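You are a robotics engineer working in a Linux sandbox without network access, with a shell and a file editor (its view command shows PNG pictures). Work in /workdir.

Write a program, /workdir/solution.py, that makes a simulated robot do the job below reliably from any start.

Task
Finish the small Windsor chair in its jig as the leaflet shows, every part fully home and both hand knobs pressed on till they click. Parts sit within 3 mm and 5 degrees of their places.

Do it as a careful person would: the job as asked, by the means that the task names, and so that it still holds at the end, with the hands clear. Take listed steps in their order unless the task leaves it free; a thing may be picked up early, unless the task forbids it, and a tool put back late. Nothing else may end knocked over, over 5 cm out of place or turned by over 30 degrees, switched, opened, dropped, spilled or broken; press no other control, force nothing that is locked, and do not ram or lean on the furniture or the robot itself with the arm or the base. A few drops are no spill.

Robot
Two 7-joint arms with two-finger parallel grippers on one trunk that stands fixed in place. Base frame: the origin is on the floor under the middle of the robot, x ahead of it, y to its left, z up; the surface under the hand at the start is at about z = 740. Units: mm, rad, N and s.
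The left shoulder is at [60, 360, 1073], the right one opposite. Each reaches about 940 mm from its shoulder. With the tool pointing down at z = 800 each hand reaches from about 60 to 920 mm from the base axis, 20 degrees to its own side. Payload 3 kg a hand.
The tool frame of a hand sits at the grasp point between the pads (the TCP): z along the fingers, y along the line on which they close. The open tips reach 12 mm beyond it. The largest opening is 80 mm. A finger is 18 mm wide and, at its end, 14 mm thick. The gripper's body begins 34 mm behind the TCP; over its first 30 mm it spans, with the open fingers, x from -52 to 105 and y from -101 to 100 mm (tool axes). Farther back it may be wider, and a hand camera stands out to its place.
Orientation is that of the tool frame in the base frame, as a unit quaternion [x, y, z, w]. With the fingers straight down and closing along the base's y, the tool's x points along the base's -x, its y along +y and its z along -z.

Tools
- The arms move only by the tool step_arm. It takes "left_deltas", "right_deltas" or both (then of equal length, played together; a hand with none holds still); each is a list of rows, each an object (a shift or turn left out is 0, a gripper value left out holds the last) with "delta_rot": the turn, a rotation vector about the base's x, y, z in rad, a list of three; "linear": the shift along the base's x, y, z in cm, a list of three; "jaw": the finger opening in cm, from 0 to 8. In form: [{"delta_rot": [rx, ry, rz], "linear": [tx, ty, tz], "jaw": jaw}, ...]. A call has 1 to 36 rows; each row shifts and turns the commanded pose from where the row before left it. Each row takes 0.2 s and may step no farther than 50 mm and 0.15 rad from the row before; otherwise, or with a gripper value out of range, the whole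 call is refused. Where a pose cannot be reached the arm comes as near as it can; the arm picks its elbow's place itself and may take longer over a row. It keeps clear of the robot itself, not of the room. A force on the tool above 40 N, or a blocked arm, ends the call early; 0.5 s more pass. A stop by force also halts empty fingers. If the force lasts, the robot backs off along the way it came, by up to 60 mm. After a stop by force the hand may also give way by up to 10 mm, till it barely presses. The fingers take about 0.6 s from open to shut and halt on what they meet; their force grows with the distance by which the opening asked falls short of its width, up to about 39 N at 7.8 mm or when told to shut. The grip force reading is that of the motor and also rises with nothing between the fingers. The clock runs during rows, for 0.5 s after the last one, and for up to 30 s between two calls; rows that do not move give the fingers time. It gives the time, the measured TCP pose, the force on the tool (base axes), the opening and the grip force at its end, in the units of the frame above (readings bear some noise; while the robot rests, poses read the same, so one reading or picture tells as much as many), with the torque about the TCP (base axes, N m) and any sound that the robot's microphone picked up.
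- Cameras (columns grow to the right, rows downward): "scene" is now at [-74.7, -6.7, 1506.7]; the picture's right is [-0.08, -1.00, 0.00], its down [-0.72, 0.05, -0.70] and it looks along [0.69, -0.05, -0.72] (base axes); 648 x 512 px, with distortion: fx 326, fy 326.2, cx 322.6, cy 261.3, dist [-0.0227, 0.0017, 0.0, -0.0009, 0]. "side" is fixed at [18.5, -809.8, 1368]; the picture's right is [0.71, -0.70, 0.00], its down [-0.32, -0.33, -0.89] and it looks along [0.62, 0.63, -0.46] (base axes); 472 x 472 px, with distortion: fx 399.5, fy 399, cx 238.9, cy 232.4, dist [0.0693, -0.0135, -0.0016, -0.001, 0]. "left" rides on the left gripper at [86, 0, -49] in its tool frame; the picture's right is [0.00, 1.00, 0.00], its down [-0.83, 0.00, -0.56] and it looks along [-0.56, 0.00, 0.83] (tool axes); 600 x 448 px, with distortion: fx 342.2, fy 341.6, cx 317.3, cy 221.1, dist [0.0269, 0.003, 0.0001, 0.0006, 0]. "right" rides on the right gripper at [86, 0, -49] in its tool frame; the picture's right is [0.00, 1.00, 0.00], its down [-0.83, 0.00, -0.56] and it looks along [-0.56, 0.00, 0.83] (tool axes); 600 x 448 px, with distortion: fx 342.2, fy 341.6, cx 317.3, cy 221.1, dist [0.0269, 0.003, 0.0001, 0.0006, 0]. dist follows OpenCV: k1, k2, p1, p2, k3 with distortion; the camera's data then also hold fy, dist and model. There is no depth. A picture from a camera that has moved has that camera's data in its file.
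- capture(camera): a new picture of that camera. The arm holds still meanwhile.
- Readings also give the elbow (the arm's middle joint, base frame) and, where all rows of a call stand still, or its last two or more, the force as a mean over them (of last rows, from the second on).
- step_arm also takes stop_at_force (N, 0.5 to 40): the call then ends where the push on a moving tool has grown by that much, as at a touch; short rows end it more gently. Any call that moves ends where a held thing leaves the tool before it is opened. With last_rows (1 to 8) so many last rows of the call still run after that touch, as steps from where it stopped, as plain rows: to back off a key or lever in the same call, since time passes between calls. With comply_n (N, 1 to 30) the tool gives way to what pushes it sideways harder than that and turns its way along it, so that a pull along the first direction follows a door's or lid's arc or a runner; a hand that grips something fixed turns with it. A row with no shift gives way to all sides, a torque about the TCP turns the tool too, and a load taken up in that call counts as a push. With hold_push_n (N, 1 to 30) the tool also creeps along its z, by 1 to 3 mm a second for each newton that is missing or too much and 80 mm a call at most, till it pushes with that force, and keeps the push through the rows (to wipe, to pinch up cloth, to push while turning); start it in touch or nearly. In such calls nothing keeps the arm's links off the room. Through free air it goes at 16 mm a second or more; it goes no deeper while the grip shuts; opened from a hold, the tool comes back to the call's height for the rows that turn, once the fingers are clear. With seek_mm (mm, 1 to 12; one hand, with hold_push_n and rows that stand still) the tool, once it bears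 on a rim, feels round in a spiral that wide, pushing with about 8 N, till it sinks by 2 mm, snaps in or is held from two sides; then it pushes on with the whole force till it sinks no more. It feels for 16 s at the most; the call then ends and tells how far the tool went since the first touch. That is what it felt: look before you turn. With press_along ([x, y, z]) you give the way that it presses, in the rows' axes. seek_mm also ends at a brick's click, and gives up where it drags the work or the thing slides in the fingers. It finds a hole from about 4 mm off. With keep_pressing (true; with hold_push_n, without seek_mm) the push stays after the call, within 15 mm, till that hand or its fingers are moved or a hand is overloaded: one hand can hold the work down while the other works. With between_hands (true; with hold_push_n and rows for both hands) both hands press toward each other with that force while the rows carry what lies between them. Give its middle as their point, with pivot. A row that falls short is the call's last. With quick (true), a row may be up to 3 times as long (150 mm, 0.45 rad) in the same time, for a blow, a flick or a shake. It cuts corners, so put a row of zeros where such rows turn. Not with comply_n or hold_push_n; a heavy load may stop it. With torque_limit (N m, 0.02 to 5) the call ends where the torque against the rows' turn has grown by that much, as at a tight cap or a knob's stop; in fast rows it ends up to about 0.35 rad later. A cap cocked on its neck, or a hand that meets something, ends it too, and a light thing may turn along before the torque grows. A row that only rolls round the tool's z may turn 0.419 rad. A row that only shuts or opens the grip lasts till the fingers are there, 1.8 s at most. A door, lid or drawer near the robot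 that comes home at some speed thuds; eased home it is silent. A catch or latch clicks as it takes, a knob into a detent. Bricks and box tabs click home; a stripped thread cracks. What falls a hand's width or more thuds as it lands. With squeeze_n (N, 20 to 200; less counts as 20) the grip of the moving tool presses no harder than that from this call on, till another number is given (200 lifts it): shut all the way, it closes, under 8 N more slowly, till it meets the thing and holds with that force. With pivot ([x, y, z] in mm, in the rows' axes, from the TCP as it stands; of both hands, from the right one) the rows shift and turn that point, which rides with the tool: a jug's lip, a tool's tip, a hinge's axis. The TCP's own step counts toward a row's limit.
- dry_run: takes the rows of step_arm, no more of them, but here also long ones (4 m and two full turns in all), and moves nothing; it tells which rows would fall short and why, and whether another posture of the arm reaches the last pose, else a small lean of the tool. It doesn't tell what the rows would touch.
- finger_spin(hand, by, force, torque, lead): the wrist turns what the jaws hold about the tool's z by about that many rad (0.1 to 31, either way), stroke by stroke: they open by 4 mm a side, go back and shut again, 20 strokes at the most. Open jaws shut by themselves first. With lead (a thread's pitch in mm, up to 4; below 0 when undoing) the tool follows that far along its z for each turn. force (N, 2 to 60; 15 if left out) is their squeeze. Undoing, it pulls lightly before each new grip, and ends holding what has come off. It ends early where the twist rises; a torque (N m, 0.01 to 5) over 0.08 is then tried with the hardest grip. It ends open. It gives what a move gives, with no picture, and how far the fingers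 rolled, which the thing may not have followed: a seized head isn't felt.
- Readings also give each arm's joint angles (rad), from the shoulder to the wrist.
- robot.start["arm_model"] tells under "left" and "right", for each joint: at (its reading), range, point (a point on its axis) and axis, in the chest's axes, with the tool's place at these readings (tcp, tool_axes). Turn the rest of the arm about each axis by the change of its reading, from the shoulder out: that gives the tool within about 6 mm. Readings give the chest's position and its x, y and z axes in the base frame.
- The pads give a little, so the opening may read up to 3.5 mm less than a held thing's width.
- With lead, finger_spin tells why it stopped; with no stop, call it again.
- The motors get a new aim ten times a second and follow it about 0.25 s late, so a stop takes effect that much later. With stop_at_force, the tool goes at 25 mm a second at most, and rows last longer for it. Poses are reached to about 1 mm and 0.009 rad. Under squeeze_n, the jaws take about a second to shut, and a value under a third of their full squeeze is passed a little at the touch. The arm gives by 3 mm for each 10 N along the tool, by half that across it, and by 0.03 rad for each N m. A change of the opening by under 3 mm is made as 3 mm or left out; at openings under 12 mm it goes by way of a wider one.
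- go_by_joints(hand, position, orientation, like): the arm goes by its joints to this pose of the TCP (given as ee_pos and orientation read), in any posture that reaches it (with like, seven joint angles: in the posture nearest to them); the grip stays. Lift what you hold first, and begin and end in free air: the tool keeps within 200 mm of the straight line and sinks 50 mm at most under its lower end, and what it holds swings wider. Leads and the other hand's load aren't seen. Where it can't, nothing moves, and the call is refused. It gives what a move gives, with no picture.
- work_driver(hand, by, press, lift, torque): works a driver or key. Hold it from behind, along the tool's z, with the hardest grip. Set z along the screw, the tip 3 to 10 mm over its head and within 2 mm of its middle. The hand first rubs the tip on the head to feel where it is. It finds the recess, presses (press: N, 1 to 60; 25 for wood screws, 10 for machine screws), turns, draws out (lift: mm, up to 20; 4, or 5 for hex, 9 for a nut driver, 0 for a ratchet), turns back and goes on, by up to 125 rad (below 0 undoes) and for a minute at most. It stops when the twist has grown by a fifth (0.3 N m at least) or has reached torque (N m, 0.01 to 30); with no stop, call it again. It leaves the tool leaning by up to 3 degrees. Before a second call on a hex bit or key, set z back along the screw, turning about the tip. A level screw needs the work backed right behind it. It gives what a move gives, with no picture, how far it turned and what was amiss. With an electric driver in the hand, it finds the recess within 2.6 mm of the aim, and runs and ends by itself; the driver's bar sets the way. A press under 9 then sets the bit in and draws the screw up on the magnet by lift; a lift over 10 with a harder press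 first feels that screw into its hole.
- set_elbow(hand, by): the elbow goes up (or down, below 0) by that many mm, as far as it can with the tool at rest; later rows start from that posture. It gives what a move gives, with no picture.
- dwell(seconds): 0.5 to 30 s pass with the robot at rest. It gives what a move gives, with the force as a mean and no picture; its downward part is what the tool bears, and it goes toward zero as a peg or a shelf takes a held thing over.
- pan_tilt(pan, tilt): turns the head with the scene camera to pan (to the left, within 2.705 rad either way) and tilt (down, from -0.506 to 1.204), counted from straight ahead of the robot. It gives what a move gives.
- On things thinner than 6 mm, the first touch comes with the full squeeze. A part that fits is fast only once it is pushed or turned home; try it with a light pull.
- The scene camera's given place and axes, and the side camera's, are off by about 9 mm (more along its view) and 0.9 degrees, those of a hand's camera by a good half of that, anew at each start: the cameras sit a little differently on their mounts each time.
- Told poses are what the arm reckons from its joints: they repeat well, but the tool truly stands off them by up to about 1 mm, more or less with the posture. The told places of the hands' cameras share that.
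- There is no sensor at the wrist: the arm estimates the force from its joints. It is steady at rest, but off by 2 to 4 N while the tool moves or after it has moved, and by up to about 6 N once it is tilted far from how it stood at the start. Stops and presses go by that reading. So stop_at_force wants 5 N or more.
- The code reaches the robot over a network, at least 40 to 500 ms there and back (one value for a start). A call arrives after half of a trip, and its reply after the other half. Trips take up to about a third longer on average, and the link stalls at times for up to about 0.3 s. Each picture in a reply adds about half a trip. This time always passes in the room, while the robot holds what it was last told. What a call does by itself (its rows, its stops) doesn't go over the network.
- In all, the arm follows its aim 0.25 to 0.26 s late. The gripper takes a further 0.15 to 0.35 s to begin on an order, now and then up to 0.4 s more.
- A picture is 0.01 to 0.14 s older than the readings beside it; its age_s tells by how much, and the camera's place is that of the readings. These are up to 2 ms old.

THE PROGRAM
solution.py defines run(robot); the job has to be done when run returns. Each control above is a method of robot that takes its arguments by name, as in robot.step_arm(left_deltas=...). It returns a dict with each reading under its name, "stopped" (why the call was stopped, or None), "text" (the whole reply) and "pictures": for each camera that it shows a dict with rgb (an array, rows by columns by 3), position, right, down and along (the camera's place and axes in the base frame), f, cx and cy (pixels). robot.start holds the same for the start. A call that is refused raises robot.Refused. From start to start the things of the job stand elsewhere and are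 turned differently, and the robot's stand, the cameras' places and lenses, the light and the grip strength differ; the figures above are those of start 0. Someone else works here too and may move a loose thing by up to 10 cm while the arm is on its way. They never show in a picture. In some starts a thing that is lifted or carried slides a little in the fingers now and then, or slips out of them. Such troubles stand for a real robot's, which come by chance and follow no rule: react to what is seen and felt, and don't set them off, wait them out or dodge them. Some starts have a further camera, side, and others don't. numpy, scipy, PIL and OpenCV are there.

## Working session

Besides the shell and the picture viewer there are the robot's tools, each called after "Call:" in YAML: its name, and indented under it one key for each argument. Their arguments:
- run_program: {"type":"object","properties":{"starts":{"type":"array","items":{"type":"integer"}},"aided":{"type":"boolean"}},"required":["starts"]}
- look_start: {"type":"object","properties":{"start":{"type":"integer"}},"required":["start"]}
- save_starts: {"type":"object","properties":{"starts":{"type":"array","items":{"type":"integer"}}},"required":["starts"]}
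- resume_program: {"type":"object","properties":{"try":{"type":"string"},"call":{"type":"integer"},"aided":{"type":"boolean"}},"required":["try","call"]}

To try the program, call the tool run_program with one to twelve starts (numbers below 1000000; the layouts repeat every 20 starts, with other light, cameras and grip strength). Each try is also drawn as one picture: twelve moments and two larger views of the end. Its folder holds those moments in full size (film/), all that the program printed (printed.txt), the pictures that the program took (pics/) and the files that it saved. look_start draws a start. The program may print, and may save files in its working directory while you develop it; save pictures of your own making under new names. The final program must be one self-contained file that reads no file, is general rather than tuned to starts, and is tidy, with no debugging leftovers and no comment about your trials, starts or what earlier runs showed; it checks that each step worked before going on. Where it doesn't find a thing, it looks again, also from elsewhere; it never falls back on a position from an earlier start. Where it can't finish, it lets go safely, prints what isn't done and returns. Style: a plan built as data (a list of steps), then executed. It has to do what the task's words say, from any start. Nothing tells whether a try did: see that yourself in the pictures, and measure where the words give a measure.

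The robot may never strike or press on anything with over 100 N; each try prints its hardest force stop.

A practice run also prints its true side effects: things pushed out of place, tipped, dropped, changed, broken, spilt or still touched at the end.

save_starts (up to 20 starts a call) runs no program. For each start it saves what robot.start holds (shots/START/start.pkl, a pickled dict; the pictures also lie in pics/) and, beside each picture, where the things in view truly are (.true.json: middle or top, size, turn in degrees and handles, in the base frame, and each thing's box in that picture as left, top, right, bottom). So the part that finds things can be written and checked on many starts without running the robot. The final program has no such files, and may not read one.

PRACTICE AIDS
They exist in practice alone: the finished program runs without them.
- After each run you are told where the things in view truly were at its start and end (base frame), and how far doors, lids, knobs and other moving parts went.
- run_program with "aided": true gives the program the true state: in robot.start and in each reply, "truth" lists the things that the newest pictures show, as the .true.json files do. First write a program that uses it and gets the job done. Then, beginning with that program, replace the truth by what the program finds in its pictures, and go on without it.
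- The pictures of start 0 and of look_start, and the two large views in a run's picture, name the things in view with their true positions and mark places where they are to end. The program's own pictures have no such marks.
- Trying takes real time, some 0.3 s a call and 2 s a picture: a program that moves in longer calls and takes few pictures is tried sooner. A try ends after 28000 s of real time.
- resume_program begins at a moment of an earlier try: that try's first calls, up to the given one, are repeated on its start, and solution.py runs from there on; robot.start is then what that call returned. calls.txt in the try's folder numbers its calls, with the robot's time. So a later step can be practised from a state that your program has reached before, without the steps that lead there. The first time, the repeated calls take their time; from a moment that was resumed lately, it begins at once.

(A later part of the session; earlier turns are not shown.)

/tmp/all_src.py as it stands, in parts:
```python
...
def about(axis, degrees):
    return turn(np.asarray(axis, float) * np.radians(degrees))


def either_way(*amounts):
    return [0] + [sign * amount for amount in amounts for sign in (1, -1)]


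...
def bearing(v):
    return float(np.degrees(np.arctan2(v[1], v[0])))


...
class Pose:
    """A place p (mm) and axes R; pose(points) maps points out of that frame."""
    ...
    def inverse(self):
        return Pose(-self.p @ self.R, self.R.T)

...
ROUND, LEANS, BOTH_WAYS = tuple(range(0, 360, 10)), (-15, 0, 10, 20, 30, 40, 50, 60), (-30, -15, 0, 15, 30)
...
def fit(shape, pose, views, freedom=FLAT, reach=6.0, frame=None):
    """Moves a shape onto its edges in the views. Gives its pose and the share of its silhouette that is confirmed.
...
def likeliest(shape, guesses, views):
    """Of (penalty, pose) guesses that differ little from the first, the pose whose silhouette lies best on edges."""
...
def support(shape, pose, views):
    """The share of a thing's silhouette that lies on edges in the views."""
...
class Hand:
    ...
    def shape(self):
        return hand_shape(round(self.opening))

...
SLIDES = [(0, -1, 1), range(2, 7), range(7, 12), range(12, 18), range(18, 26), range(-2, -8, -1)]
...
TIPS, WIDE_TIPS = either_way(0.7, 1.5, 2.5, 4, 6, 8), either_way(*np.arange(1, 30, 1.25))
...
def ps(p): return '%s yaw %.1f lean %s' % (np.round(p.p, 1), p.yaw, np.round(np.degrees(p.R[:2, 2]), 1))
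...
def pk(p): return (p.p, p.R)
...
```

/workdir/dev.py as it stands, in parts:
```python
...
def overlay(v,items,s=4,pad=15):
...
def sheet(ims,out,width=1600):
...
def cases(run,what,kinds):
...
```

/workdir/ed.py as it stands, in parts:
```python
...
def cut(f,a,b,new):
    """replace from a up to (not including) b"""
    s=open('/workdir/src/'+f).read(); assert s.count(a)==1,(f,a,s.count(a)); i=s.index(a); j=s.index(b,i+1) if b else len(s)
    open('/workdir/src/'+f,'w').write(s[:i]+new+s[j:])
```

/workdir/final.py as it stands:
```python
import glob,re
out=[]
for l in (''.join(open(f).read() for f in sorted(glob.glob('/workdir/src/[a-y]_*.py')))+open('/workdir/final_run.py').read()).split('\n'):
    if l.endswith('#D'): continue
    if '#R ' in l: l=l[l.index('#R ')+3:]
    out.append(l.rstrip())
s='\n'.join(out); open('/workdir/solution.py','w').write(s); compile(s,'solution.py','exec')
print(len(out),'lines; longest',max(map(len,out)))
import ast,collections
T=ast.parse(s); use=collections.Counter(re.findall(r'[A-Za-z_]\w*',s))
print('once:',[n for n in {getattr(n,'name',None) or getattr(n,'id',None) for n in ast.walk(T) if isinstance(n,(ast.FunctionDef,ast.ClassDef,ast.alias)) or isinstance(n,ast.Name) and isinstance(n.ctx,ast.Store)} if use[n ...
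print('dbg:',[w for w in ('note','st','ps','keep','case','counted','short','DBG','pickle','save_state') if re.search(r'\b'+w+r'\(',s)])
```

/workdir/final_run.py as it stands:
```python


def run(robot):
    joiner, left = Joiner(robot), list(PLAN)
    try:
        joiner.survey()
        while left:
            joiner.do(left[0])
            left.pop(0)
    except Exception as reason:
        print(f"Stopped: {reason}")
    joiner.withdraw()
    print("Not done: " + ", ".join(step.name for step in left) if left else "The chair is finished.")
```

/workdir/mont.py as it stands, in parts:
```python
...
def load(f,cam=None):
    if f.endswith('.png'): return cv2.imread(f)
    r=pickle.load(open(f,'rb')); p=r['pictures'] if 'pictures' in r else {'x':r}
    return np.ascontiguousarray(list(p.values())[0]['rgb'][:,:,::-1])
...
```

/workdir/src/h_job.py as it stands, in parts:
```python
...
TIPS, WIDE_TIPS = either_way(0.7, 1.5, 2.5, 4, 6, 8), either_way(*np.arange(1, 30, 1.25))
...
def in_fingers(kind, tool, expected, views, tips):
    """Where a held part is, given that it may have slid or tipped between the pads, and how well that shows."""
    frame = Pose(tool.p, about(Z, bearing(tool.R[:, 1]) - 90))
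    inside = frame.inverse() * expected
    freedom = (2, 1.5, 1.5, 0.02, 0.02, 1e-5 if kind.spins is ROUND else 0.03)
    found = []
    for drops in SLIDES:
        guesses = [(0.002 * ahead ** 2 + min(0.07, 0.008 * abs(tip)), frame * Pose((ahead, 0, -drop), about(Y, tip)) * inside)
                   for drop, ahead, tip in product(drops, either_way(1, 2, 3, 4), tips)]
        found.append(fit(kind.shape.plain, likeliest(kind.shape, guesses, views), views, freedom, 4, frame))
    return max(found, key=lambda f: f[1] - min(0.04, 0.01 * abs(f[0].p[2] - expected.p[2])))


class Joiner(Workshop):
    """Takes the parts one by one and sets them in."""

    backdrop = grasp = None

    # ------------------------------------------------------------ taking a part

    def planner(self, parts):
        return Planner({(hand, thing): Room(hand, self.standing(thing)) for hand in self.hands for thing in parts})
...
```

View /workdir/v/a.png

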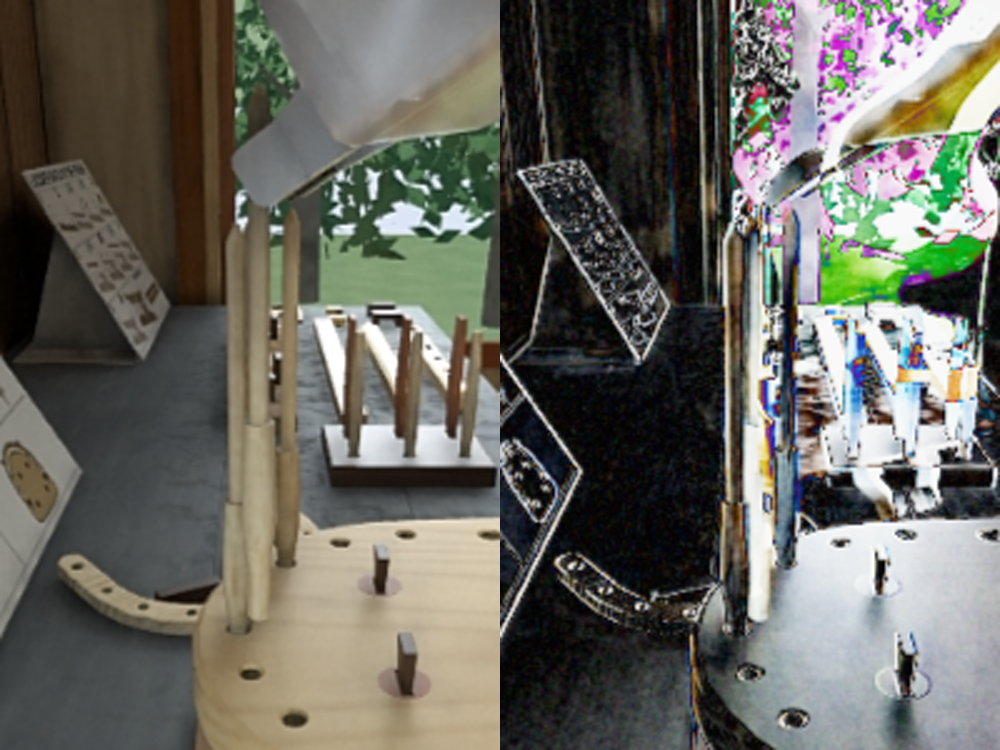

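```bash
cd /workdir && cat > t.py <<'E'
from dev import *
for name,kind,tool,exp,pose,vs in cases('030_start257','hand',('LONG',)):
    if name[-3:] in('521','526','532'):
        frame = Pose(tool.p, about(Z, bearing(tool.R[:, 1]) - 90)); inside = frame.inverse() * exp
        freedom = (2, 1.5, 1.5, 0.02, 0.02, 1e-5); print(name,ps(exp))
        for drops in SLIDES:
            guesses = [(0.002 * ahead ** 2 + 0.008 * abs(tip), frame * Pose((ahead, 0, -drop), about(Y, tip)) * inside) for drop, ahead, tip in product(drops, either_way(1, 2, 3, 4), TIPS)]
            g=likeliest(kind.shape, guesses, vs); p,s=fit(kind.shape.plain, g, vs, freedom, 4, frame)
            print('  ',ps(g),'->',ps(p),round(s,2),[round(support(kind.shape,p,[v]),2) for v in vs])
        p,s=fit(kind.shape.plain, exp, vs, freedom, 4, frame); print('  direct',ps(p),round(s,2),[round(support(kind.shape,p,[v]),2) for v in vs])
        if name[-3:]=='521': sheet([overlay(v,[(kind.shape,exp)],2,30) for v in vs[:2]]+[overlay(v,[(kind.shape,p)],2,30) for v in vs[:2]],'v/a.png')
E
python t.py; grep -n "^\[\(4[89][0-9]\|5[0-4][0-9]\) " runs/030_start257/log.txt | grep -v "stops so far" | cut -c1-170 | tail -32
```

```text
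030:257/521 [98.9 29.3 25.6] yaw -19.8 lean [0.  0.2]
   [95.  30.7 24.3] yaw -19.8 lean [ 1.4 -0.3] -> [93.4 29.  24.6] yaw -19.8 lean [1.8 0.6] 0.58 [0.56, 0.54, 0.67]
   [103.6  27.6  19.8] yaw -19.8 lean [-0.7  0.5] -> [103.   25.9  19.2] yaw -19.8 lean [-0.5  1.1] 0.61 [0.56, 0.64, 0.66]
   [103.6  27.6  15.8] yaw -19.8 lean [-0.7  0.5] -> [103.3  27.6  16. ] yaw -19.8 lean [-0.6  0.4] 0.6 [0.51, 0.69, 0.65]
   [103.6  27.6  11.8] yaw -19.8 lean [-0.7  0.5] -> [103.2  27.3  11.5] yaw -19.8 lean [-0.5  0.5] 0.59 [0.51, 0.68, 0.63]
   [103.6  27.6   1.8] yaw -19.8 lean [-0.7  0.5] -> [103.8  26.8   1.1] yaw -19.8 lean [-0.8  0.7] 0.64 [0.59, 0.67, 0.68]
   [95.  30.7 28.3] yaw -19.8 lean [ 1.4 -0.3] -> [93.6 29.  28.3] yaw -19.8 lean [1.7 0.6] 0.55 [0.52, 0.45, 0.68]
  direct [96.1 27.9 25.8] yaw -19.8 lean [0.8 1. ] 0.63 [0.58, 0.79, 0.56]
030:257/526 [99. 30. 26.] yaw -19.9 lean [0.2 0.2]
   [103.5  28.4  27.4] yaw -19.9 lean [-1.2  0.7] -> [102.8  28.3  27.9] yaw -19.9 lean [-1.3  0.5] 0.7 [0.82, 0.63, 0.58]
   [103.5  28.4  22.4] yaw -19.9 lean [-1.2  0.7] -> [102.5  28.4  22.3] yaw -19.9 lean [-1.1  0.4] 0.72 [0.81, 0.68, 0.62]
   [102.   28.9  18.2] yaw -19.9 lean [-0.5  0.4] -> [102.3  28.8  18.1] yaw -19.9 lean [-1.   0.3] 0.73 [0.79, 0.71, 0.66]
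   [102.   28.9  14.2] yaw -19.9 lean [-0.5  0.4] -> [102.4  28.8  14.5] yaw -19.9 lean [-1.   0.3] 0.71 [0.79, 0.67, 0.64]
   [102.   28.9   8.2] yaw -19.9 lean [-0.5  0.4] -> [102.7  28.6   8.3] yaw -19.9 lean [-1.1  0.3] 0.69 [0.82, 0.62, 0.6]
   [103.5  28.4  28.4] yaw -19.9 lean [-1.2  0.7] -> [102.7  28.3  28. ] yaw -19.9 lean [-1.3  0.5] 0.7 [0.82, 0.62, 0.59]
  direct [101.6  28.7  26.2] yaw -19.9 lean [-0.8  0.3] 0.72 [0.8, 0.7, 0.6]
030:257/532 [98.6 30.3 25.6] yaw -19.8 lean [-0.2  0. ]
   [96.7 31.  26.6] yaw -19.8 lean [-0.2  0. ] -> [97.3 30.  26.5] yaw -19.8 lean [-0.2  0.1] 0.67 [0.82, 0.52, 0.61]
   [96.4 31.1 23.4] yaw -19.8 lean [ 0.5 -0.2] -> [96.5 30.4 24. ] yaw -19.8 lean [ 0.4 -0.2] 0.66 [0.81, 0.52, 0.58]
   [96.7 31.  17.6] yaw -19.8 lean [-0.2  0. ] -> [97.4 30.  17.7] yaw -19.8 lean [-0.1  0. ] 0.67 [0.79, 0.56, 0.61]
   [95.5 31.4 13.4] yaw -19.8 lean [ 0.5 -0.2] -> [97.1 30.2 14.1] yaw -19.8 lean [ 0.1 -0. ] 0.67 [0.78, 0.57, 0.62]
   [96.7 31.   3.6] yaw -19.8 lean [-0.2  0. ] -> [96.4 30.3  4. ] yaw -19.8 lean [ 0.3 -0.1] 0.68 [0.75, 0.63, 0.65]
   [96.7 31.  27.6] yaw -19.8 lean [-0.2  0. ] -> [97.2 30.1 27.3] yaw -19.8 lean [-0.1  0. ] 0.66 [0.79, 0.54, 0.59]
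  direct [97.3 30.2 25.6] yaw -19.8 lean [ 0.4 -0.2] 0.65 [0.78, 0.54, 0.57]
318:[480 575s cpu95]   elbow right 50.85 [-0.55 -0.52  0.26  2.37  0.14  1.28 -0.36] [ 3.47 10.43 -0.13]
319:[481 576s cpu95]   elbow right 50.62 [-0.55 -0.52  0.26  2.37  0.14  1.28 -0.36] [ 3.47 10.43 -0.13]
324:[487 592s cpu96] put down -0.29 [-0.8  2.8  4.4]
330:[497 605s cpu96]   elbow right -58.39 [-0.47  0.23  0.6   2.36 -0.21  0.6  -0.52] [  3.13 -14.38  -0.36]
332:[501 609s cpu96]   elbow right -49.23 [ 0.04  0.63  0.19  1.6  -0.1   1.45  0.07] [ 1.72 -4.59  0.04]
333:[502 609s cpu97]   fits [(0.78, (-126.7)), (0.77, (-126.7)), (0.77, (-126.9)), (0.77, (-126.6)), (0.91, (-128.2)), (0.9, (-128.2)), (0.9, (-128.2)), (0.9, (-128.2)), 
334:[502 609s cpu97] inspect long spindle 0.81 [-101.5 -176.9 -128.2] yaw 120.1 lean [ 28.7 -49.6] [ 1.11 -0.22  0.  ] ['p494', 'p498', 'p502']
335:[502 609s cpu134] == long spindle 4 of 5 right cost 5.28 tilt 56 [-11.24   0.   157.8 ] az -60 -20 
338:[508 645s cpu134] before grip 0.99 [-0.85  1.28 -1.86] p508
343:[514 649s cpu134] before grip 0.97 [-0.56  0.77 -2.26] p514
345:[515 650s cpu134] gripped right [ -22.   -313.44 -118.39] F [-1.29 -2.4   1.2 ] T [ 0.39 -0.16  0.06] open 5.60
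347:[516 652s cpu134] lifted right [ -22.4  -313.44  -79.39] F [ 0.31 -1.9  -3.  ] T [ 0.28 -0.14  0.02] open 5.60
350:[521 660s cpu135]   anchor 0.00 [0. 0. 0.] p520
351:[521 660s cpu135]   anchor 0.94 [ 0.42  0.19 -0.46] p521
352:[521 660s cpu136] in hand 0.64 [103.9  26.8   1.1] yaw -19.8 lean [-0.8  0.7] moved [  4.92  -2.46 -24.53  -0.45  -0.76   0.  ] [0.59, 0.68, 0.68]
356:[526 664s cpu136]   anchor 0.00 [0. 0. 0.] p525
357:[526 664s cpu136]   anchor 0.94 [ 0.27  0.18 -0.45] p526
358:[526 664s cpu137] in hand 0.73 [102.3  28.8  18.1] yaw -19.9 lean [-1.   0.3] moved [ 3.26 -1.23 -7.85 -0.04 -1.15 -0.  ] [0.79, 0.71, 0.66]
363:[532 668s cpu137]   anchor 0.00 [0. 0. 0.] p531
364:[532 668s cpu137]   anchor 0.94 [ 0.4   0.21 -0.5 ] p532
365:[532 668s cpu138] in hand 0.67 [97.3 30.  26.5] yaw -19.8 lean [-0.2  0.1] moved [-1.3  -0.28  0.93 -0.05 -0.01 -0.  ] [0.82, 0.52, 0.61]
370:[537 678s cpu138] lowered -3.00 [-2.31  1.79 -0.6 ]
372:[538 680s cpu138] pushed 15 {} -12.50 [-1.41  2.3  14.7 ] 5.60
375:[542 682s cpu138]   anchor 0.00 [0. 0. 0.] p541
376:[542 682s cpu138]   anchor 0.95 [ 0.35  0.17 -0.4 ] p542
377:[542 682s cpu138] set 0.64 [98.3 31.  -2. ] yaw -20.0 lean [-0.4 -0. ] off [-0.43  0.85 16.05] [0.69, 0.59, 0.61]
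383:[549 695s cpu138]   anchor 0.00 [0. 0. 0.] p548
384:[549 695s cpu138]   anchor 0.96 [ 0.3   0.15 -0.36] p549
385:[549 695s cpu139] set 0.61 [ 97.8  31.6 -15.9] yaw -20.0 lean [-0.2  0.1] off [-0.93  1.55  2.06] [0.59, 0.63, 0.63]
```

View /workdir/v/a.png

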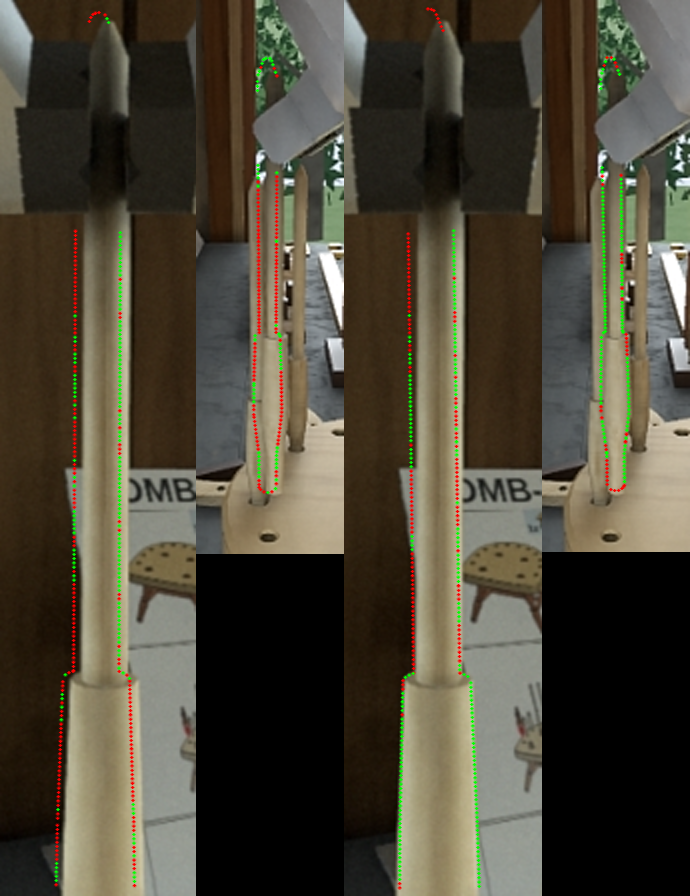

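```bash
cd /workdir && cat > t.py <<'E'
from dev import *
from multiprocessing import Pool
def infs(kind, tool, expected, views, reaches):
    frame = Pose(tool.p, about(Z, bearing(tool.R[:, 1]) - 90))
    inside = frame.inverse() * expected
    freedom = (2, 1.5, 1.5, 0.02, 0.02, 1e-5 if kind.spins is ROUND else 0.03)
    found = {r:[] for r in reaches}
    for drops in SLIDES:
        guesses = [(0.002 * ahead ** 2 + 0.008 * abs(tip), frame * Pose((ahead, 0, -drop), about(Y, tip)) * inside)
                   for drop, ahead, tip in product(drops, either_way(1, 2, 3, 4), TIPS)]
        g=likeliest(kind.shape, guesses, views)
        for r in reaches: found[r].append(fit(kind.shape.plain if r>0 else kind.shape, g, views, freedom, abs(r), frame))
    for r in reaches: found[r].append(fit(kind.shape.plain if r>0 else kind.shape, expected, views, freedom, abs(r), frame))
    return found
def pick(F,exp): return max(F, key=lambda f: f[1] - min(0.04, 0.01 * abs(f[0].p[2] - exp.p[2])))
def one(d):
    out=[]
    for name,kind,tool,exp,pose,vs in cases(d,'hand',('LONG','SHORT','POST','WEDGE','KNOB','RAIL','CREST')):
        F=infs(kind,tool,exp,vs,(4,8,-8))
        out.append((name,kind.name,pk(exp),{r:[(pk(p),s) for p,s in f] for r,f in F.items()}))
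    return out
if __name__=='__main__':
    D=[os.path.basename(d) for d in sorted(glob.glob('runs/028_*'))[:6]+sorted(glob.glob('runs/030_*'))[:6]]
    with Pool(2) as p: R=sum(p.map(one,D,1),[])
    pickle.dump(R,open('/tmp/inf.pkl','wb')); print(len(R))
E
time OMP_NUM_THREADS=1 python t.py && cat > t1.py <<'E'
from dev import *
R=pickle.load(open('/tmp/inf.pkl','rb'))
def pick(F,exp): return max(F, key=lambda f: f[1] - min(0.04, 0.01 * abs(f[0][0][2] - exp[0][2])))
n=0
for name,kind,exp,F in R:
    a=pick(F[4][:6],exp); b=pick(F[4]+F[8],exp); c=pick(F[4]+F[-8],exp); d=pick(F[-8],exp)
    if max(np.linalg.norm(x[0][0]-a[0][0]) for x in (b,c,d))>1.0 or max(b[1],c[1])-a[1]>0.06:
        print(name,kind[:5],*['%.2f %s'%(x[1],np.round(x[0][0]-exp[0],1)) for x in (a,b,c,d)])
E
python t1.py
```

```text
249
028:208/382 long  0.84 [ 0.  -0.5  0.1] 0.84 [ 0.  -0.5  0.1] 0.86 [ 0.1 -0.5 -1.2] 0.86 [ 0.1 -0.5 -1.2]
028:208/469 short 0.93 [0.9 0.2 0.6] 0.93 [ 0.8  0.2 -0.6] 0.93 [0.9 0.2 0.6] 0.93 [0.9 0.2 0.6]
028:208/731 crest 0.80 [-0.2 -1.6 -0.2] 0.81 [-0.3 -0.6  1.2] 0.81 [-0.3 -0.6  1.2] 0.77 [-0.3 -0.3  0.6]
028:232/244 long  0.89 [-0.1 -0.8  1.8] 0.89 [ 0.2 -0.7  0.8] 0.89 [ 0.2 -0.7  0.7] 0.89 [ 0.2 -0.7  0.7]
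028:232/269 long  0.76 [ 1.5 -1.   2. ] 0.78 [ 1.8 -0.7  0.2] 0.78 [ 0.8 -0.3  1. ] 0.78 [ 0.8 -0.3  1. ]
028:232/328 long  0.68 [-0.  -0.5  1. ] 0.68 [ 0.1 -0.5 -0.7] 0.72 [-0.  -0.3  1.1] 0.72 [-0.  -0.3  1.1]
028:232/473 short 0.80 [0.3 0.3 0.3] 0.81 [0.3 0.3 0. ] 0.83 [ 1.  -0.1 -0.8] 0.83 [ 1.  -0.1 -0.8]
028:233/282 long  0.88 [-0.4  0.4  0.5] 0.88 [-0.5  0.3 -0.7] 0.88 [-0.4  0.4  0.5] 0.85 [-0.5  0.3 -0.1]
028:233/334 long  0.96 [ 0.6  0.2 -0.5] 0.96 [ 0.6  0.3 -0.5] 0.97 [0.4 0.3 1. ] 0.97 [0.4 0.3 1. ]
028:233/654 crest 0.80 [-1.   0.6  2. ] 0.89 [-0.9  1.   1.7] 0.89 [-0.9  1.   1.7] 0.89 [-0.9  1.   1.7]
028:250/346 long  0.85 [-0.2 -0.8 -1. ] 0.86 [-0.2 -0.8 -1. ] 0.85 [-0.3 -0.9  0.1] 0.85 [-0.3 -0.9  0.1]
028:250/431 short 0.79 [-0.6  0.6  0.3] 0.80 [-0.6  0.6  0.4] 0.79 [-0.6  0.6  0.3] 0.78 [-1.5  0.8  1.6]
028:250/583 arm r 0.80 [0.5 0.2 0.3] 0.80 [0.5 0.2 0.3] 0.81 [0.8 1.1 0.6] 0.81 [0.8 1.1 0.6]
028:251/653 crest 0.60 [0.3 1.1 1.9] 0.84 [1.5 1.1 1.1] 0.76 [1.5 0.7 0.7] 0.76 [1.5 0.7 0.7]
028:252/357 long  0.82 [-0.7  0.   0.4] 0.82 [-0.7  0.   0.4] 0.90 [-0.4  0.4 -0.2] 0.90 [-0.4  0.4 -0.2]
030:257/1121 hand  0.47 [ 1.5  0.6 -1.5] 0.47 [ 1.5  0.6 -1.5] 0.47 [ 1.5  0.6 -1.5] 0.46 [ 0.4  0.4 -1. ]
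030:257/1367 crest 0.58 [ 0.3 -0.8 -1.9] 0.68 [-0.3 -2.6  0.5] 0.68 [-0.3 -2.6  0.5] 0.61 [-0.3 -2.5 -0.3]
030:257/521 long  0.64 [  4.9  -2.5 -24.5] 0.80 [-3.5 -0.  -0.9] 0.79 [-3.  -0.2  0.3] 0.79 [-3.  -0.2  0.3]
030:257/526 long  0.73 [ 3.3 -1.2 -7.8] 0.72 [ 2.8 -1.4  0.1] 0.72 [ 2.6 -1.3  0.2] 0.69 [ 3.7 -1.8  0.3]
030:257/532 long  0.67 [-1.3 -0.3  0.9] 0.68 [-1.3 -0.3  1. ] 0.67 [-1.3 -0.3  0.9] 0.67 [ 3.4 -2.1  1.7]
030:257/605 short 0.77 [-0.2 -0.   0.2] 0.78 [-0.2 -0.   0.2] 0.77 [-0.2 -0.   0.2] 0.79 [-0.3 -0.1  4.2]
030:257/776 short 0.85 [ 0.2  0.1 -0.4] 0.85 [ 0.2  0.1 -0.4] 0.85 [ 0.2  0.1 -0.4] 0.82 [-0.6  0.3  0.1]
030:257/990 arm r 0.82 [-2.1 -1.7 -0.5] 0.90 [-1.9 -2.1 -0.7] 0.90 [-1.9 -2.1 -0.7] 0.90 [-1.9 -2.1 -0.7]
030:258/1001 long  0.77 [-2.1 -0.3 -1.2] 0.84 [-2.5 -1.3  0.9] 0.85 [-2.5 -1.3  0.7] 0.85 [-2.5 -1.3  0.7]
030:258/1007 long  0.85 [-0.4 -0.5  2.3] 0.85 [-0.4 -0.5  2.3] 0.85 [-0.4 -0.5  2.3] 0.86 [-0.4 -0.6  4.7]
030:258/1038 long  0.94 [ -0.8  -1.4 -10.9] 0.94 [ -0.8  -1.4 -10.9] 0.94 [ -0.8  -1.4 -10.9] 0.94 [ -0.8  -1.4 -11.9]
030:258/1871 crest 0.79 [-0.9 -0.2  1.9] 0.79 [-0.9 -0.2  1.9] 0.80 [-1.1  0.2  1.1] 0.80 [-1.1  0.2  1.1]
030:259/1072 hand  0.59 [ 1.6 -1.1 -2.2] 0.64 [ -5.3   0.7 -26.3] 0.60 [ 1.7 -1.1 -2.2] 0.60 [ 1.7 -1.1 -2.2]
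030:259/1216 hand  1.00 [-0.4 -1.5 -1.2] 1.00 [-0.4 -1.5 -1.2] 1.00 [-0.4 -1.5 -1.2] 0.32 [ -3.2  -1.7 -21.4]
030:259/1334 hand  0.93 [-0.1 -1.5 -1.7] 0.94 [-0.4 -1.6 -1.9] 0.93 [-0.1 -1.5 -1.7] 0.32 [ -1.4  -1.2 -14.9]
030:259/251 wedge 0.81 [-0.7 -0.1 -0.6] 0.95 [-0.2 -2.  -0.7] 0.97 [-0.2 -2.  -0.7] 0.97 [-0.2 -2.  -0.7]
030:259/347 long  0.82 [ 0.6 -1.1  0.1] 0.83 [ 0.6 -1.1  0.3] 0.84 [ 0.7 -1.2 -1.1] 0.84 [ 0.7 -1.2 -1.1]
030:259/481 long  0.86 [-0.6 -1.5  0.5] 0.87 [-0.5 -1.5 -0.7] 0.87 [-0.6 -1.4 -0.1] 0.87 [-0.6 -1.4 -0.1]
030:260/1210 short 0.81 [ 0.   0.1 -0.3] 0.81 [ 0.   0.1 -0.3] 0.84 [-1.   0.2  0.2] 0.84 [-1.   0.2  0.2]
030:260/1288 short 0.51 [ -9.1   4.5 -16.4] 0.52 [ -9.2   4.4 -16. ] 0.51 [ -9.1   4.5 -16.4] 0.51 [ -9.    5.4 -17.3]
030:260/1292 short 0.56 [-0.4 -0.7 -1.6] 0.55 [-0.4 -0.6 -0. ] 0.55 [-0.4 -0.6 -0.2] 0.56 [-0.2  0.5 -2.1]
030:261/1045 crest 0.82 [ 1.  -1.  -0.9] 0.90 [ 0.7 -0.3 -0.3] 0.91 [ 0.7 -0.3 -0.2] 0.91 [ 0.7 -0.3 -0.2]
030:261/439 short 0.87 [-0.3 -1.   0.5] 0.89 [-0.3 -1.   0.4] 0.89 [-0.3 -1.   0.4] 0.73 [ 2.1  0.5 -0.3]
030:261/508 short 0.80 [ 0.8 -0.9  0.1] 0.80 [ 0.8 -0.9  0.1] 0.80 [ 0.8 -0.9  0.1] 0.80 [-0.2 -0.6  1.3]
030:261/536 short 0.74 [ 0.2 -1.1  2. ] 0.85 [ 0.7 -1.2  0. ] 0.84 [ 0.9 -1.2 -0.1] 0.84 [ 0.9 -1.2 -0.1]
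030:262/164 wedge 0.78 [-3.5  0.4  2.6] 0.78 [-3.5  0.4  2.6] 0.76 [-1.   0.5  0.2] 0.76 [-1.   0.5  0.2]
030:262/170 wedge 0.82 [ 3.7 -0.1 -3.5] 0.82 [ 3.7 -0.1 -3.5] 0.82 [ 3.7 -0.1 -3.5] 0.76 [ 2.4  0.  -2.3]
030:262/173 wedge 0.84 [-0.6  0.4 -0. ] 0.84 [-0.6  0.4 -0. ] 0.84 [-0.6  0.4 -0. ] 0.81 [ 0.2  0.3 -0.8]
030:262/543 short 0.82 [ 1.1  0.2 -0.9] 0.83 [ 1.1  0.2 -0.9] 0.82 [ 1.1  0.2 -0.9] 0.69 [ 2.2  1.  -0.3]
real	2m56.709s
user	5m40.742s
sys	0m1.078s
```

```bash
cd /workdir && cat > t.py <<'E'
from ed import *
cut('h_job.py','''    found = []
    for drops in SLIDES:''','''class Joiner''','''    deepest = expected(kind.shape.points)[:, 2].max() - tool.p[2] + 12
    starts = [likeliest(kind.shape, [
        (0.002 * ahead ** 2 + min(0.07, 0.008 * abs(tip)), frame * Pose((ahead, 0, -drop), about(Y, tip)) * inside)
        for drop, ahead, tip in product(drops, either_way(1, 2, 3, 4), tips)], views) for drops in SLIDES if drops[0] < deepest]
    found = [fit(shape, start, views, freedom, reach, frame) for start in starts + [expected]
             for shape, reach in ((kind.shape.plain, 4), (kind.shape.plain, 8), (kind.shape, 8))]
    return max(found, key=lambda f: f[1] - min(0.05, 0.01 * abs(f[0].p[2] - expected.p[2])))


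''')
E
python t.py; cat > t.py <<'E'
from dev import *
ims=[]
for run,no,k in (('260','1288','SHORT'),('257','1121','KNOB'),('259','1072','KNOB'),('262','164','WEDGE')):
  for name,kind,tool,exp,pose,vs in cases('030_start'+run,'hand',(k,)):
    if name.endswith('/'+no):
        t0=time.process_time(); p,s=in_fingers(kind,tool,exp,vs,WIDE_TIPS); print(name,round(s,2),ps(p),exp.p,round(time.process_time()-t0))
        ims+=[overlay(v,[(kind.shape,p)],z,pad)[:450] for v,z,pad in zip(vs[:2],(1,3),(30,25))]
sheet(ims,'v/a.png',1300)
E
python t.py
```

```text
030:260/1288 0.58 [13.  92.1 10.1] yaw -29.9 lean [ 8.8 -5.4] [22.49 87.58 25.75] 2
030:257/1121 0.47 [-18.5  88.   91.6] yaw 10.3 lean [ 0.1 -0.3] [-19.94  87.35  93.12] 1
030:259/1072 0.6 [-19.1  87.8  91.9] yaw -10.2 lean [ 0.2 -0.1] [-19.47  88.75  92.99] 1
030:262/164 0.76 [41.4 36.3 15. ] yaw 0.6 lean [0.1 0.1] [42.4  35.85 14.78] 1
```

View /workdir/v/a.png

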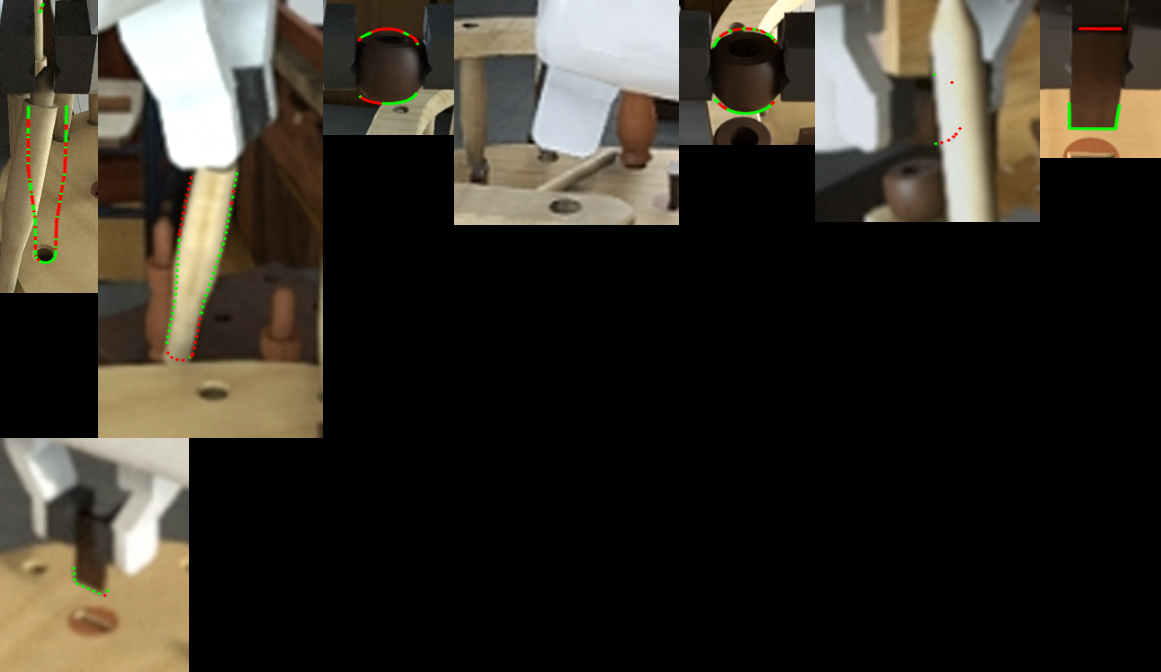

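```bash
cd /workdir && python final.py
```

```text
2006 lines; longest 153
once: ['run', 'numpy', '__call__', '__mul__', '__post_init__']
dbg: []
```

Call:
run_program:
  starts: [265,266,267,268,269,270]

```text
start 265: the program ran to its end; ended at 927 s after 672 calls; force stops 0; side effects: none; picture: runs/031_start265/film.png
truly, at the start (base frame, mm): long spindle middle [638.0, 184.0, 835.0], turned -112.0 degrees; long spindle middle [621.0, 142.0, 835.0], turned -112.0 degrees; long spindle middle [605.0, 101.0, 835.0], turned -112.0 degrees; long spindle middle [588.0, 59.0, 835.0], turned -112.0 degrees; long spindle middle [571.0, 17.0, 835.0], turned -112.0 degrees; short spindle middle [579.0, 184.0, 789.0], turned -112.0 degrees; short spindle middle [562.0, 142.0, 789.0], turned -112.0 degrees; short spindle middle [545.0, 100.0, 789.0], turned -112.0 degrees; short spindle middle [528.0, 58.0, 789.0], turned -112.0 degrees; arm post middle [519.0, 183.0, 793.0], turned -112.0 degrees; arm post middle [486.0, 100.0, 793.0], turned -112.0 degrees; bent arm rail middle [547.0, -473.0, 754.0], turned -90.0 degrees; curved crest rail middle [386.0, -453.0, 755.0], turned -114.0 degrees; walnut leg wedge middle [336.0, 229.0, 759.0], turned -80.0 degrees; walnut leg wedge middle [343.0, 190.0, 759.0], turned -80.0 degrees; walnut leg wedge middle [350.0, 150.0, 759.0], turned -80.0 degrees
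truly, at the end (base frame, mm): long spindle middle [546.0, -93.0, 946.0], turned -138.0 degrees; long spindle middle [561.0, -120.0, 946.0], turned -162.0 degrees; long spindle middle [566.0, -150.0, 946.0], turned 176.0 degrees; long spindle middle [561.0, -180.0, 946.0], turned 160.0 degrees; long spindle middle [546.0, -206.0, 946.0], turned -175.0 degrees; short spindle middle [518.0, -228.0, 900.0], turned 30.0 degrees; short spindle middle [518.0, -72.0, 900.0], turned -11.0 degrees; short spindle middle [484.0, -62.0, 900.0], turned -120.0 degrees; short spindle middle [484.0, -238.0, 900.0], turned -42.0 degrees; arm post middle [442.0, -62.0, 904.0], turned -132.0 degrees; arm post middle [442.0, -238.0, 904.0], turned -100.0 degrees; bent arm rail middle [499.0, -150.0, 937.0], turned -90.0 degrees; curved crest rail middle [549.0, -150.0, 1035.0], turned -90.0 degrees; walnut leg wedge middle [420.0, -98.0, 878.0], turned -90.0 degrees; walnut leg wedge middle [420.0, -202.0, 878.0], turned -90.0 degrees; walnut leg wedge middle [504.0, -114.0, 878.0], turned -90.0 degrees
The chair is finished.

start 266: the program ran to its end; ended at 1173 s after 721 calls; force stops 0; side effects: none; picture: runs/031_start266/film.png
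truly, at the start (base frame, mm): long spindle middle [807.0, 186.0, 835.0], turned -115.0 degrees; long spindle middle [789.0, 145.0, 835.0], turned -115.0 degrees; long spindle middle [770.0, 104.0, 835.0], turned -115.0 degrees; long spindle middle [751.0, 64.0, 835.0], turned -115.0 degrees; long spindle middle [732.0, 23.0, 835.0], turned -115.0 degrees; short spindle middle [748.0, 189.0, 789.0], turned -115.0 degrees; short spindle middle [729.0, 148.0, 789.0], turned -115.0 degrees; short spindle middle [710.0, 107.0, 789.0], turned -115.0 degrees; short spindle middle [692.0, 66.0, 789.0], turned -115.0 degrees; arm post middle [689.0, 191.0, 793.0], turned -115.0 degrees; arm post middle [651.0, 110.0, 793.0], turned -115.0 degrees; bent arm rail middle [764.0, -442.0, 751.0], turned 7.0 degrees; curved crest rail middle [551.0, -445.0, 755.0], turned -79.0 degrees; walnut leg wedge middle [532.0, 200.0, 759.0], turned -100.0 degrees; walnut leg wedge middle [525.0, 160.0, 759.0], turned -100.0 degrees; walnut leg wedge middle [519.0, 121.0, 759.0], turned -100.0 degrees
truly, at the end (base frame, mm): long spindle middle [745.0, -94.0, 946.0], turned -128.0 degrees; long spindle middle [761.0, -120.0, 946.0], turned -178.0 degrees; long spindle middle [766.0, -150.0, 946.0], turned 152.0 degrees; long spindle middle [760.0, -181.0, 946.0], turned 130.0 degrees; long spindle middle [745.0, -207.0, 946.0], turned -136.0 degrees; short spindle middle [718.0, -72.0, 900.0], turned -45.0 degrees; short spindle middle [684.0, -63.0, 900.0], turned -121.0 degrees; short spindle middle [684.0, -238.0, 900.0], turned -130.0 degrees; short spindle middle [718.0, -229.0, 900.0], turned -4.0 degrees; arm post middle [642.0, -62.0, 904.0], turned -141.0 degrees; arm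 post middle [642.0, -238.0, 904.0], turned -141.0 degrees; bent arm rail middle [699.0, -150.0, 937.0], turned -90.0 degrees; curved crest rail middle [748.0, -151.0, 1035.0], turned -90.0 degrees; walnut leg wedge middle [620.0, -99.0, 878.0], turned -90.0 degrees; walnut leg wedge middle [620.0, -202.0, 878.0], turned -90.0 degrees; walnut leg wedge middle [704.0, -115.0, 877.0], turned -90.0 degrees
The chair is finished.

start 267: the program ran to its end; ended at 778 s after 506 calls; force stops 0; side effects: none; picture: runs/031_start267/film.png
truly, at the start (base frame, mm): long spindle middle [715.0, 430.0, 835.0], turned -66.0 degrees; long spindle middle [734.0, 389.0, 835.0], turned -66.0 degrees; long spindle middle [752.0, 348.0, 835.0], turned -66.0 degrees; long spindle middle [771.0, 307.0, 835.0], turned -66.0 degrees; long spindle middle [789.0, 266.0, 835.0], turned -66.0 degrees; short spindle middle [674.0, 387.0, 789.0], turned -66.0 degrees; short spindle middle [693.0, 346.0, 789.0], turned -66.0 degrees; short spindle middle [712.0, 305.0, 789.0], turned -66.0 degrees; short spindle middle [730.0, 264.0, 789.0], turned -66.0 degrees; arm post middle [634.0, 344.0, 793.0], turned -66.0 degrees; arm post middle [671.0, 262.0, 793.0], turned -66.0 degrees; bent arm rail middle [604.0, -256.0, 758.0], turned -83.0 degrees; curved crest rail middle [441.0, -39.0, 755.0], turned 127.0 degrees; walnut leg wedge middle [499.0, 359.0, 759.0], turned -109.0 degrees; walnut leg wedge middle [486.0, 322.0, 759.0], turned -109.0 degrees; walnut leg wedge middle [473.0, 284.0, 759.0], turned -109.0 degrees
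truly, at the end (base frame, mm): long spindle middle [696.0, -6.0, 946.0], turned -89.0 degrees; long spindle middle [711.0, 21.0, 946.0], turned -130.0 degrees; long spindle middle [716.0, 51.0, 946.0], turned -119.0 degrees; long spindle middle [711.0, 81.0, 946.0], turned -98.0 degrees; long spindle middle [696.0, 107.0, 946.0], turned -77.0 degrees; short spindle middle [638.0, 5.0, 881.0], turned -150.0 degrees; short spindle middle [668.0, -28.0, 900.0], turned 100.0 degrees; short spindle middle [668.0, 129.0, 900.0], turned 13.0 degrees; short spindle middle [635.0, -37.0, 900.0], turned -76.0 degrees; arm post middle [634.0, 344.0, 793.0], turned -66.0 degrees; arm post middle [671.0, 262.0, 793.0], turned -66.0 degrees; bent arm rail middle [604.0, -256.0, 758.0], turned -83.0 degrees; curved crest rail middle [441.0, -39.0, 755.0], turned 127.0 degrees; walnut leg wedge middle [655.0, 15.0, 878.0], turned -90.0 degrees; walnut leg wedge middle [654.0, 86.0, 877.0], turned -90.0 degrees; walnut leg wedge middle [570.0, -2.0, 878.0], turned -90.0 degrees
short spindle 1 of 4: the short spindle slipped out of the fingers
Stopped: neither hand can take the short spindle to its place
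Not done: short spindle 4 of 4, arm post 1 of 2, arm post 2 of 2, arm rail, hand knob 1 of 2, hand knob 2 of 2, crest rail

start 268: the program ran to its end; ended at 1174 s after 741 calls; force stops 0; side effects: none; picture: runs/031_start268/film.png
truly, at the start (base frame, mm): long spindle middle [558.0, 395.0, 835.0], turned -83.0 degrees; long spindle middle [564.0, 351.0, 835.0], turned -83.0 degrees; long spindle middle [570.0, 306.0, 835.0], turned -83.0 degrees; long spindle middle [576.0, 262.0, 835.0], turned -83.0 degrees; long spindle middle [582.0, 217.0, 835.0], turned -83.0 degrees; short spindle middle [507.0, 366.0, 789.0], turned -83.0 degrees; short spindle middle [513.0, 321.0, 789.0], turned -83.0 degrees; short spindle middle [518.0, 277.0, 789.0], turned -83.0 degrees; short spindle middle [524.0, 232.0, 789.0], turned -83.0 degrees; arm post middle [455.0, 337.0, 793.0], turned -83.0 degrees; arm post middle [467.0, 247.0, 793.0], turned -83.0 degrees; bent arm rail middle [613.0, -265.0, 749.0], turned 95.0 degrees; curved crest rail middle [391.0, -397.0, 755.0], turned 3.0 degrees; walnut leg wedge middle [352.0, 324.0, 759.0], turned -93.0 degrees; walnut leg wedge middle [350.0, 284.0, 759.0], turned -93.0 degrees; walnut leg wedge middle [347.0, 244.0, 759.0], turned -93.0 degrees
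truly, at the end (base frame, mm): long spindle middle [611.0, 30.0, 946.0], turned -101.0 degrees; long spindle middle [595.0, 57.0, 946.0], turned -120.0 degrees; long spindle middle [616.0, 0.0, 946.0], turned 178.0 degrees; long spindle middle [610.0, -30.0, 946.0], turned 159.0 degrees; long spindle middle [595.0, -56.0, 946.0], turned -74.0 degrees; short spindle middle [567.0, -78.0, 900.0], turned 37.0 degrees; short spindle middle [568.0, 79.0, 900.0], turned -28.0 degrees; short spindle middle [534.0, -87.0, 900.0], turned -44.0 degrees; arm post middle [492.0, 88.0, 905.0], turned -103.0 degrees; arm post middle [491.0, -88.0, 904.0], turned -97.0 degrees; bent arm rail middle [549.0, 0.0, 937.0], turned -90.0 degrees; curved crest rail middle [598.0, 0.0, 1035.0], turned -90.0 degrees; walnut leg wedge middle [470.0, 53.0, 878.0], turned -90.0 degrees; walnut leg wedge middle [470.0, -51.0, 878.0], turned -90.0 degrees; walnut leg wedge middle [554.0, 36.0, 877.0], turned -90.0 degrees; walnut leg wedge middle [553.0, -36.0, 877.0], turned -90.0 degrees
arm rail: the arm rail isn't where it was
The chair is finished.

start 269: the program ran to its end; ended at 970 s after 657 calls; force stops 0; side effects: none; picture: runs/031_start269/film.png
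truly, at the start (base frame, mm): long spindle middle [640.0, 347.0, 835.0], turned -88.0 degrees; long spindle middle [641.0, 302.0, 835.0], turned -88.0 degrees; long spindle middle [643.0, 257.0, 835.0], turned -88.0 degrees; long spindle middle [644.0, 212.0, 835.0], turned -88.0 degrees; long spindle middle [645.0, 167.0, 835.0], turned -88.0 degrees; short spindle middle [586.0, 323.0, 789.0], turned -88.0 degrees; short spindle middle [587.0, 278.0, 789.0], turned -88.0 degrees; short spindle middle [588.0, 233.0, 789.0], turned -88.0 degrees; short spindle middle [589.0, 188.0, 789.0], turned -88.0 degrees; arm post middle [531.0, 299.0, 793.0], turned -88.0 degrees; arm post middle [534.0, 209.0, 793.0], turned -88.0 degrees; bent arm rail middle [646.0, -298.0, 758.0], turned -86.0 degrees; curved crest rail middle [484.0, -372.0, 755.0], turned -93.0 degrees; walnut leg wedge middle [449.0, 308.0, 759.0], turned -106.0 degrees; walnut leg wedge middle [438.0, 269.0, 759.0], turned -106.0 degrees; walnut leg wedge middle [427.0, 231.0, 759.0], turned -106.0 degrees
truly, at the end (base frame, mm): long spindle middle [661.0, -21.0, 946.0], turned -95.0 degrees; long spindle middle [646.0, 6.0, 946.0], turned -115.0 degrees; long spindle middle [666.0, -51.0, 946.0], turned -179.0 degrees; long spindle middle [661.0, -81.0, 946.0], turned 176.0 degrees; long spindle middle [646.0, -107.0, 946.0], turned -160.0 degrees; short spindle middle [618.0, -129.0, 900.0], turned 35.0 degrees; short spindle middle [618.0, 28.0, 900.0], turned 0.0 degrees; short spindle middle [584.0, 38.0, 900.0], turned -120.0 degrees; short spindle middle [584.0, -138.0, 900.0], turned -38.0 degrees; arm post middle [542.0, 38.0, 904.0], turned -112.0 degrees; arm post middle [542.0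, -138.0, 904.0], turned -97.0 degrees; bent arm rail middle [599.0, -50.0, 937.0], turned -90.0 degrees; curved crest rail middle [649.0, -51.0, 1035.0], turned -90.0 degrees; walnut leg wedge middle [520.0, 2.0, 878.0], turned -90.0 degrees; walnut leg wedge middle [520.0, -102.0, 878.0], turned -90.0 degrees; walnut leg wedge middle [604.0, -14.0, 877.0], turned -90.0 degrees
The chair is finished.

start 270: the program ran to its end; ended at 1043 s after 656 calls; force stops 0; side effects: none; picture: runs/031_start270/film.png
truly, at the start (base frame, mm): long spindle middle [685.0, 253.0, 835.0], turned -99.0 degrees; long spindle middle [678.0, 209.0, 835.0], turned -99.0 degrees; long spindle middle [671.0, 164.0, 835.0], turned -99.0 degrees; long spindle middle [665.0, 120.0, 835.0], turned -99.0 degrees; long spindle middle [658.0, 75.0, 835.0], turned -99.0 degrees; short spindle middle [627.0, 239.0, 789.0], turned -99.0 degrees; short spindle middle [620.0, 195.0, 789.0], turned -99.0 degrees; short spindle middle [614.0, 150.0, 789.0], turned -99.0 degrees; short spindle middle [607.0, 106.0, 789.0], turned -99.0 degrees; arm post middle [569.0, 225.0, 793.0], turned -99.0 degrees; arm post middle [556.0, 136.0, 793.0], turned -99.0 degrees; bent arm rail middle [605.0, -422.0, 752.0], turned -171.0 degrees; curved crest rail middle [441.0, -397.0, 755.0], turned -92.0 degrees; walnut leg wedge middle [426.0, 281.0, 759.0], turned -127.0 degrees; walnut leg wedge middle [401.0, 249.0, 759.0], turned -127.0 degrees; walnut leg wedge middle [377.0, 218.0, 759.0], turned -127.0 degrees
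truly, at the end (base frame, mm): long spindle middle [596.0, -43.0, 946.0], turned -125.0 degrees; long spindle middle [611.0, -70.0, 946.0], turned -158.0 degrees; long spindle middle [617.0, -100.0, 946.0], turned 177.0 degrees; long spindle middle [612.0, -130.0, 946.0], turned 159.0 degrees; long spindle middle [597.0, -156.0, 946.0], turned -156.0 degrees; short spindle middle [569.0, -178.0, 900.0], turned 25.0 degrees; short spindle middle [568.0, -22.0, 900.0], turned -37.0 degrees; short spindle middle [535.0, -12.0, 900.0], turned -112.0 degrees; short spindle middle [535.0, -188.0, 900.0], turned -42.0 degrees; arm post middle [493.0, -12.0, 904.0], turned -123.0 degrees; arm post middle [493.0, -188.0, 904.0], turned -102.0 degrees; bent arm rail middle [550.0, -100.0, 937.0], turned -90.0 degrees; curved crest rail middle [599.0, -100.0, 1035.0], turned -89.0 degrees; walnut leg wedge middle [471.0, -49.0, 878.0], turned -90.0 degrees; walnut leg wedge middle [555.0, -64.0, 877.0], turned -90.0 degrees; walnut leg wedge middle [471.0, -152.0, 878.0], turned -90.0 degrees
The chair is finished.
```

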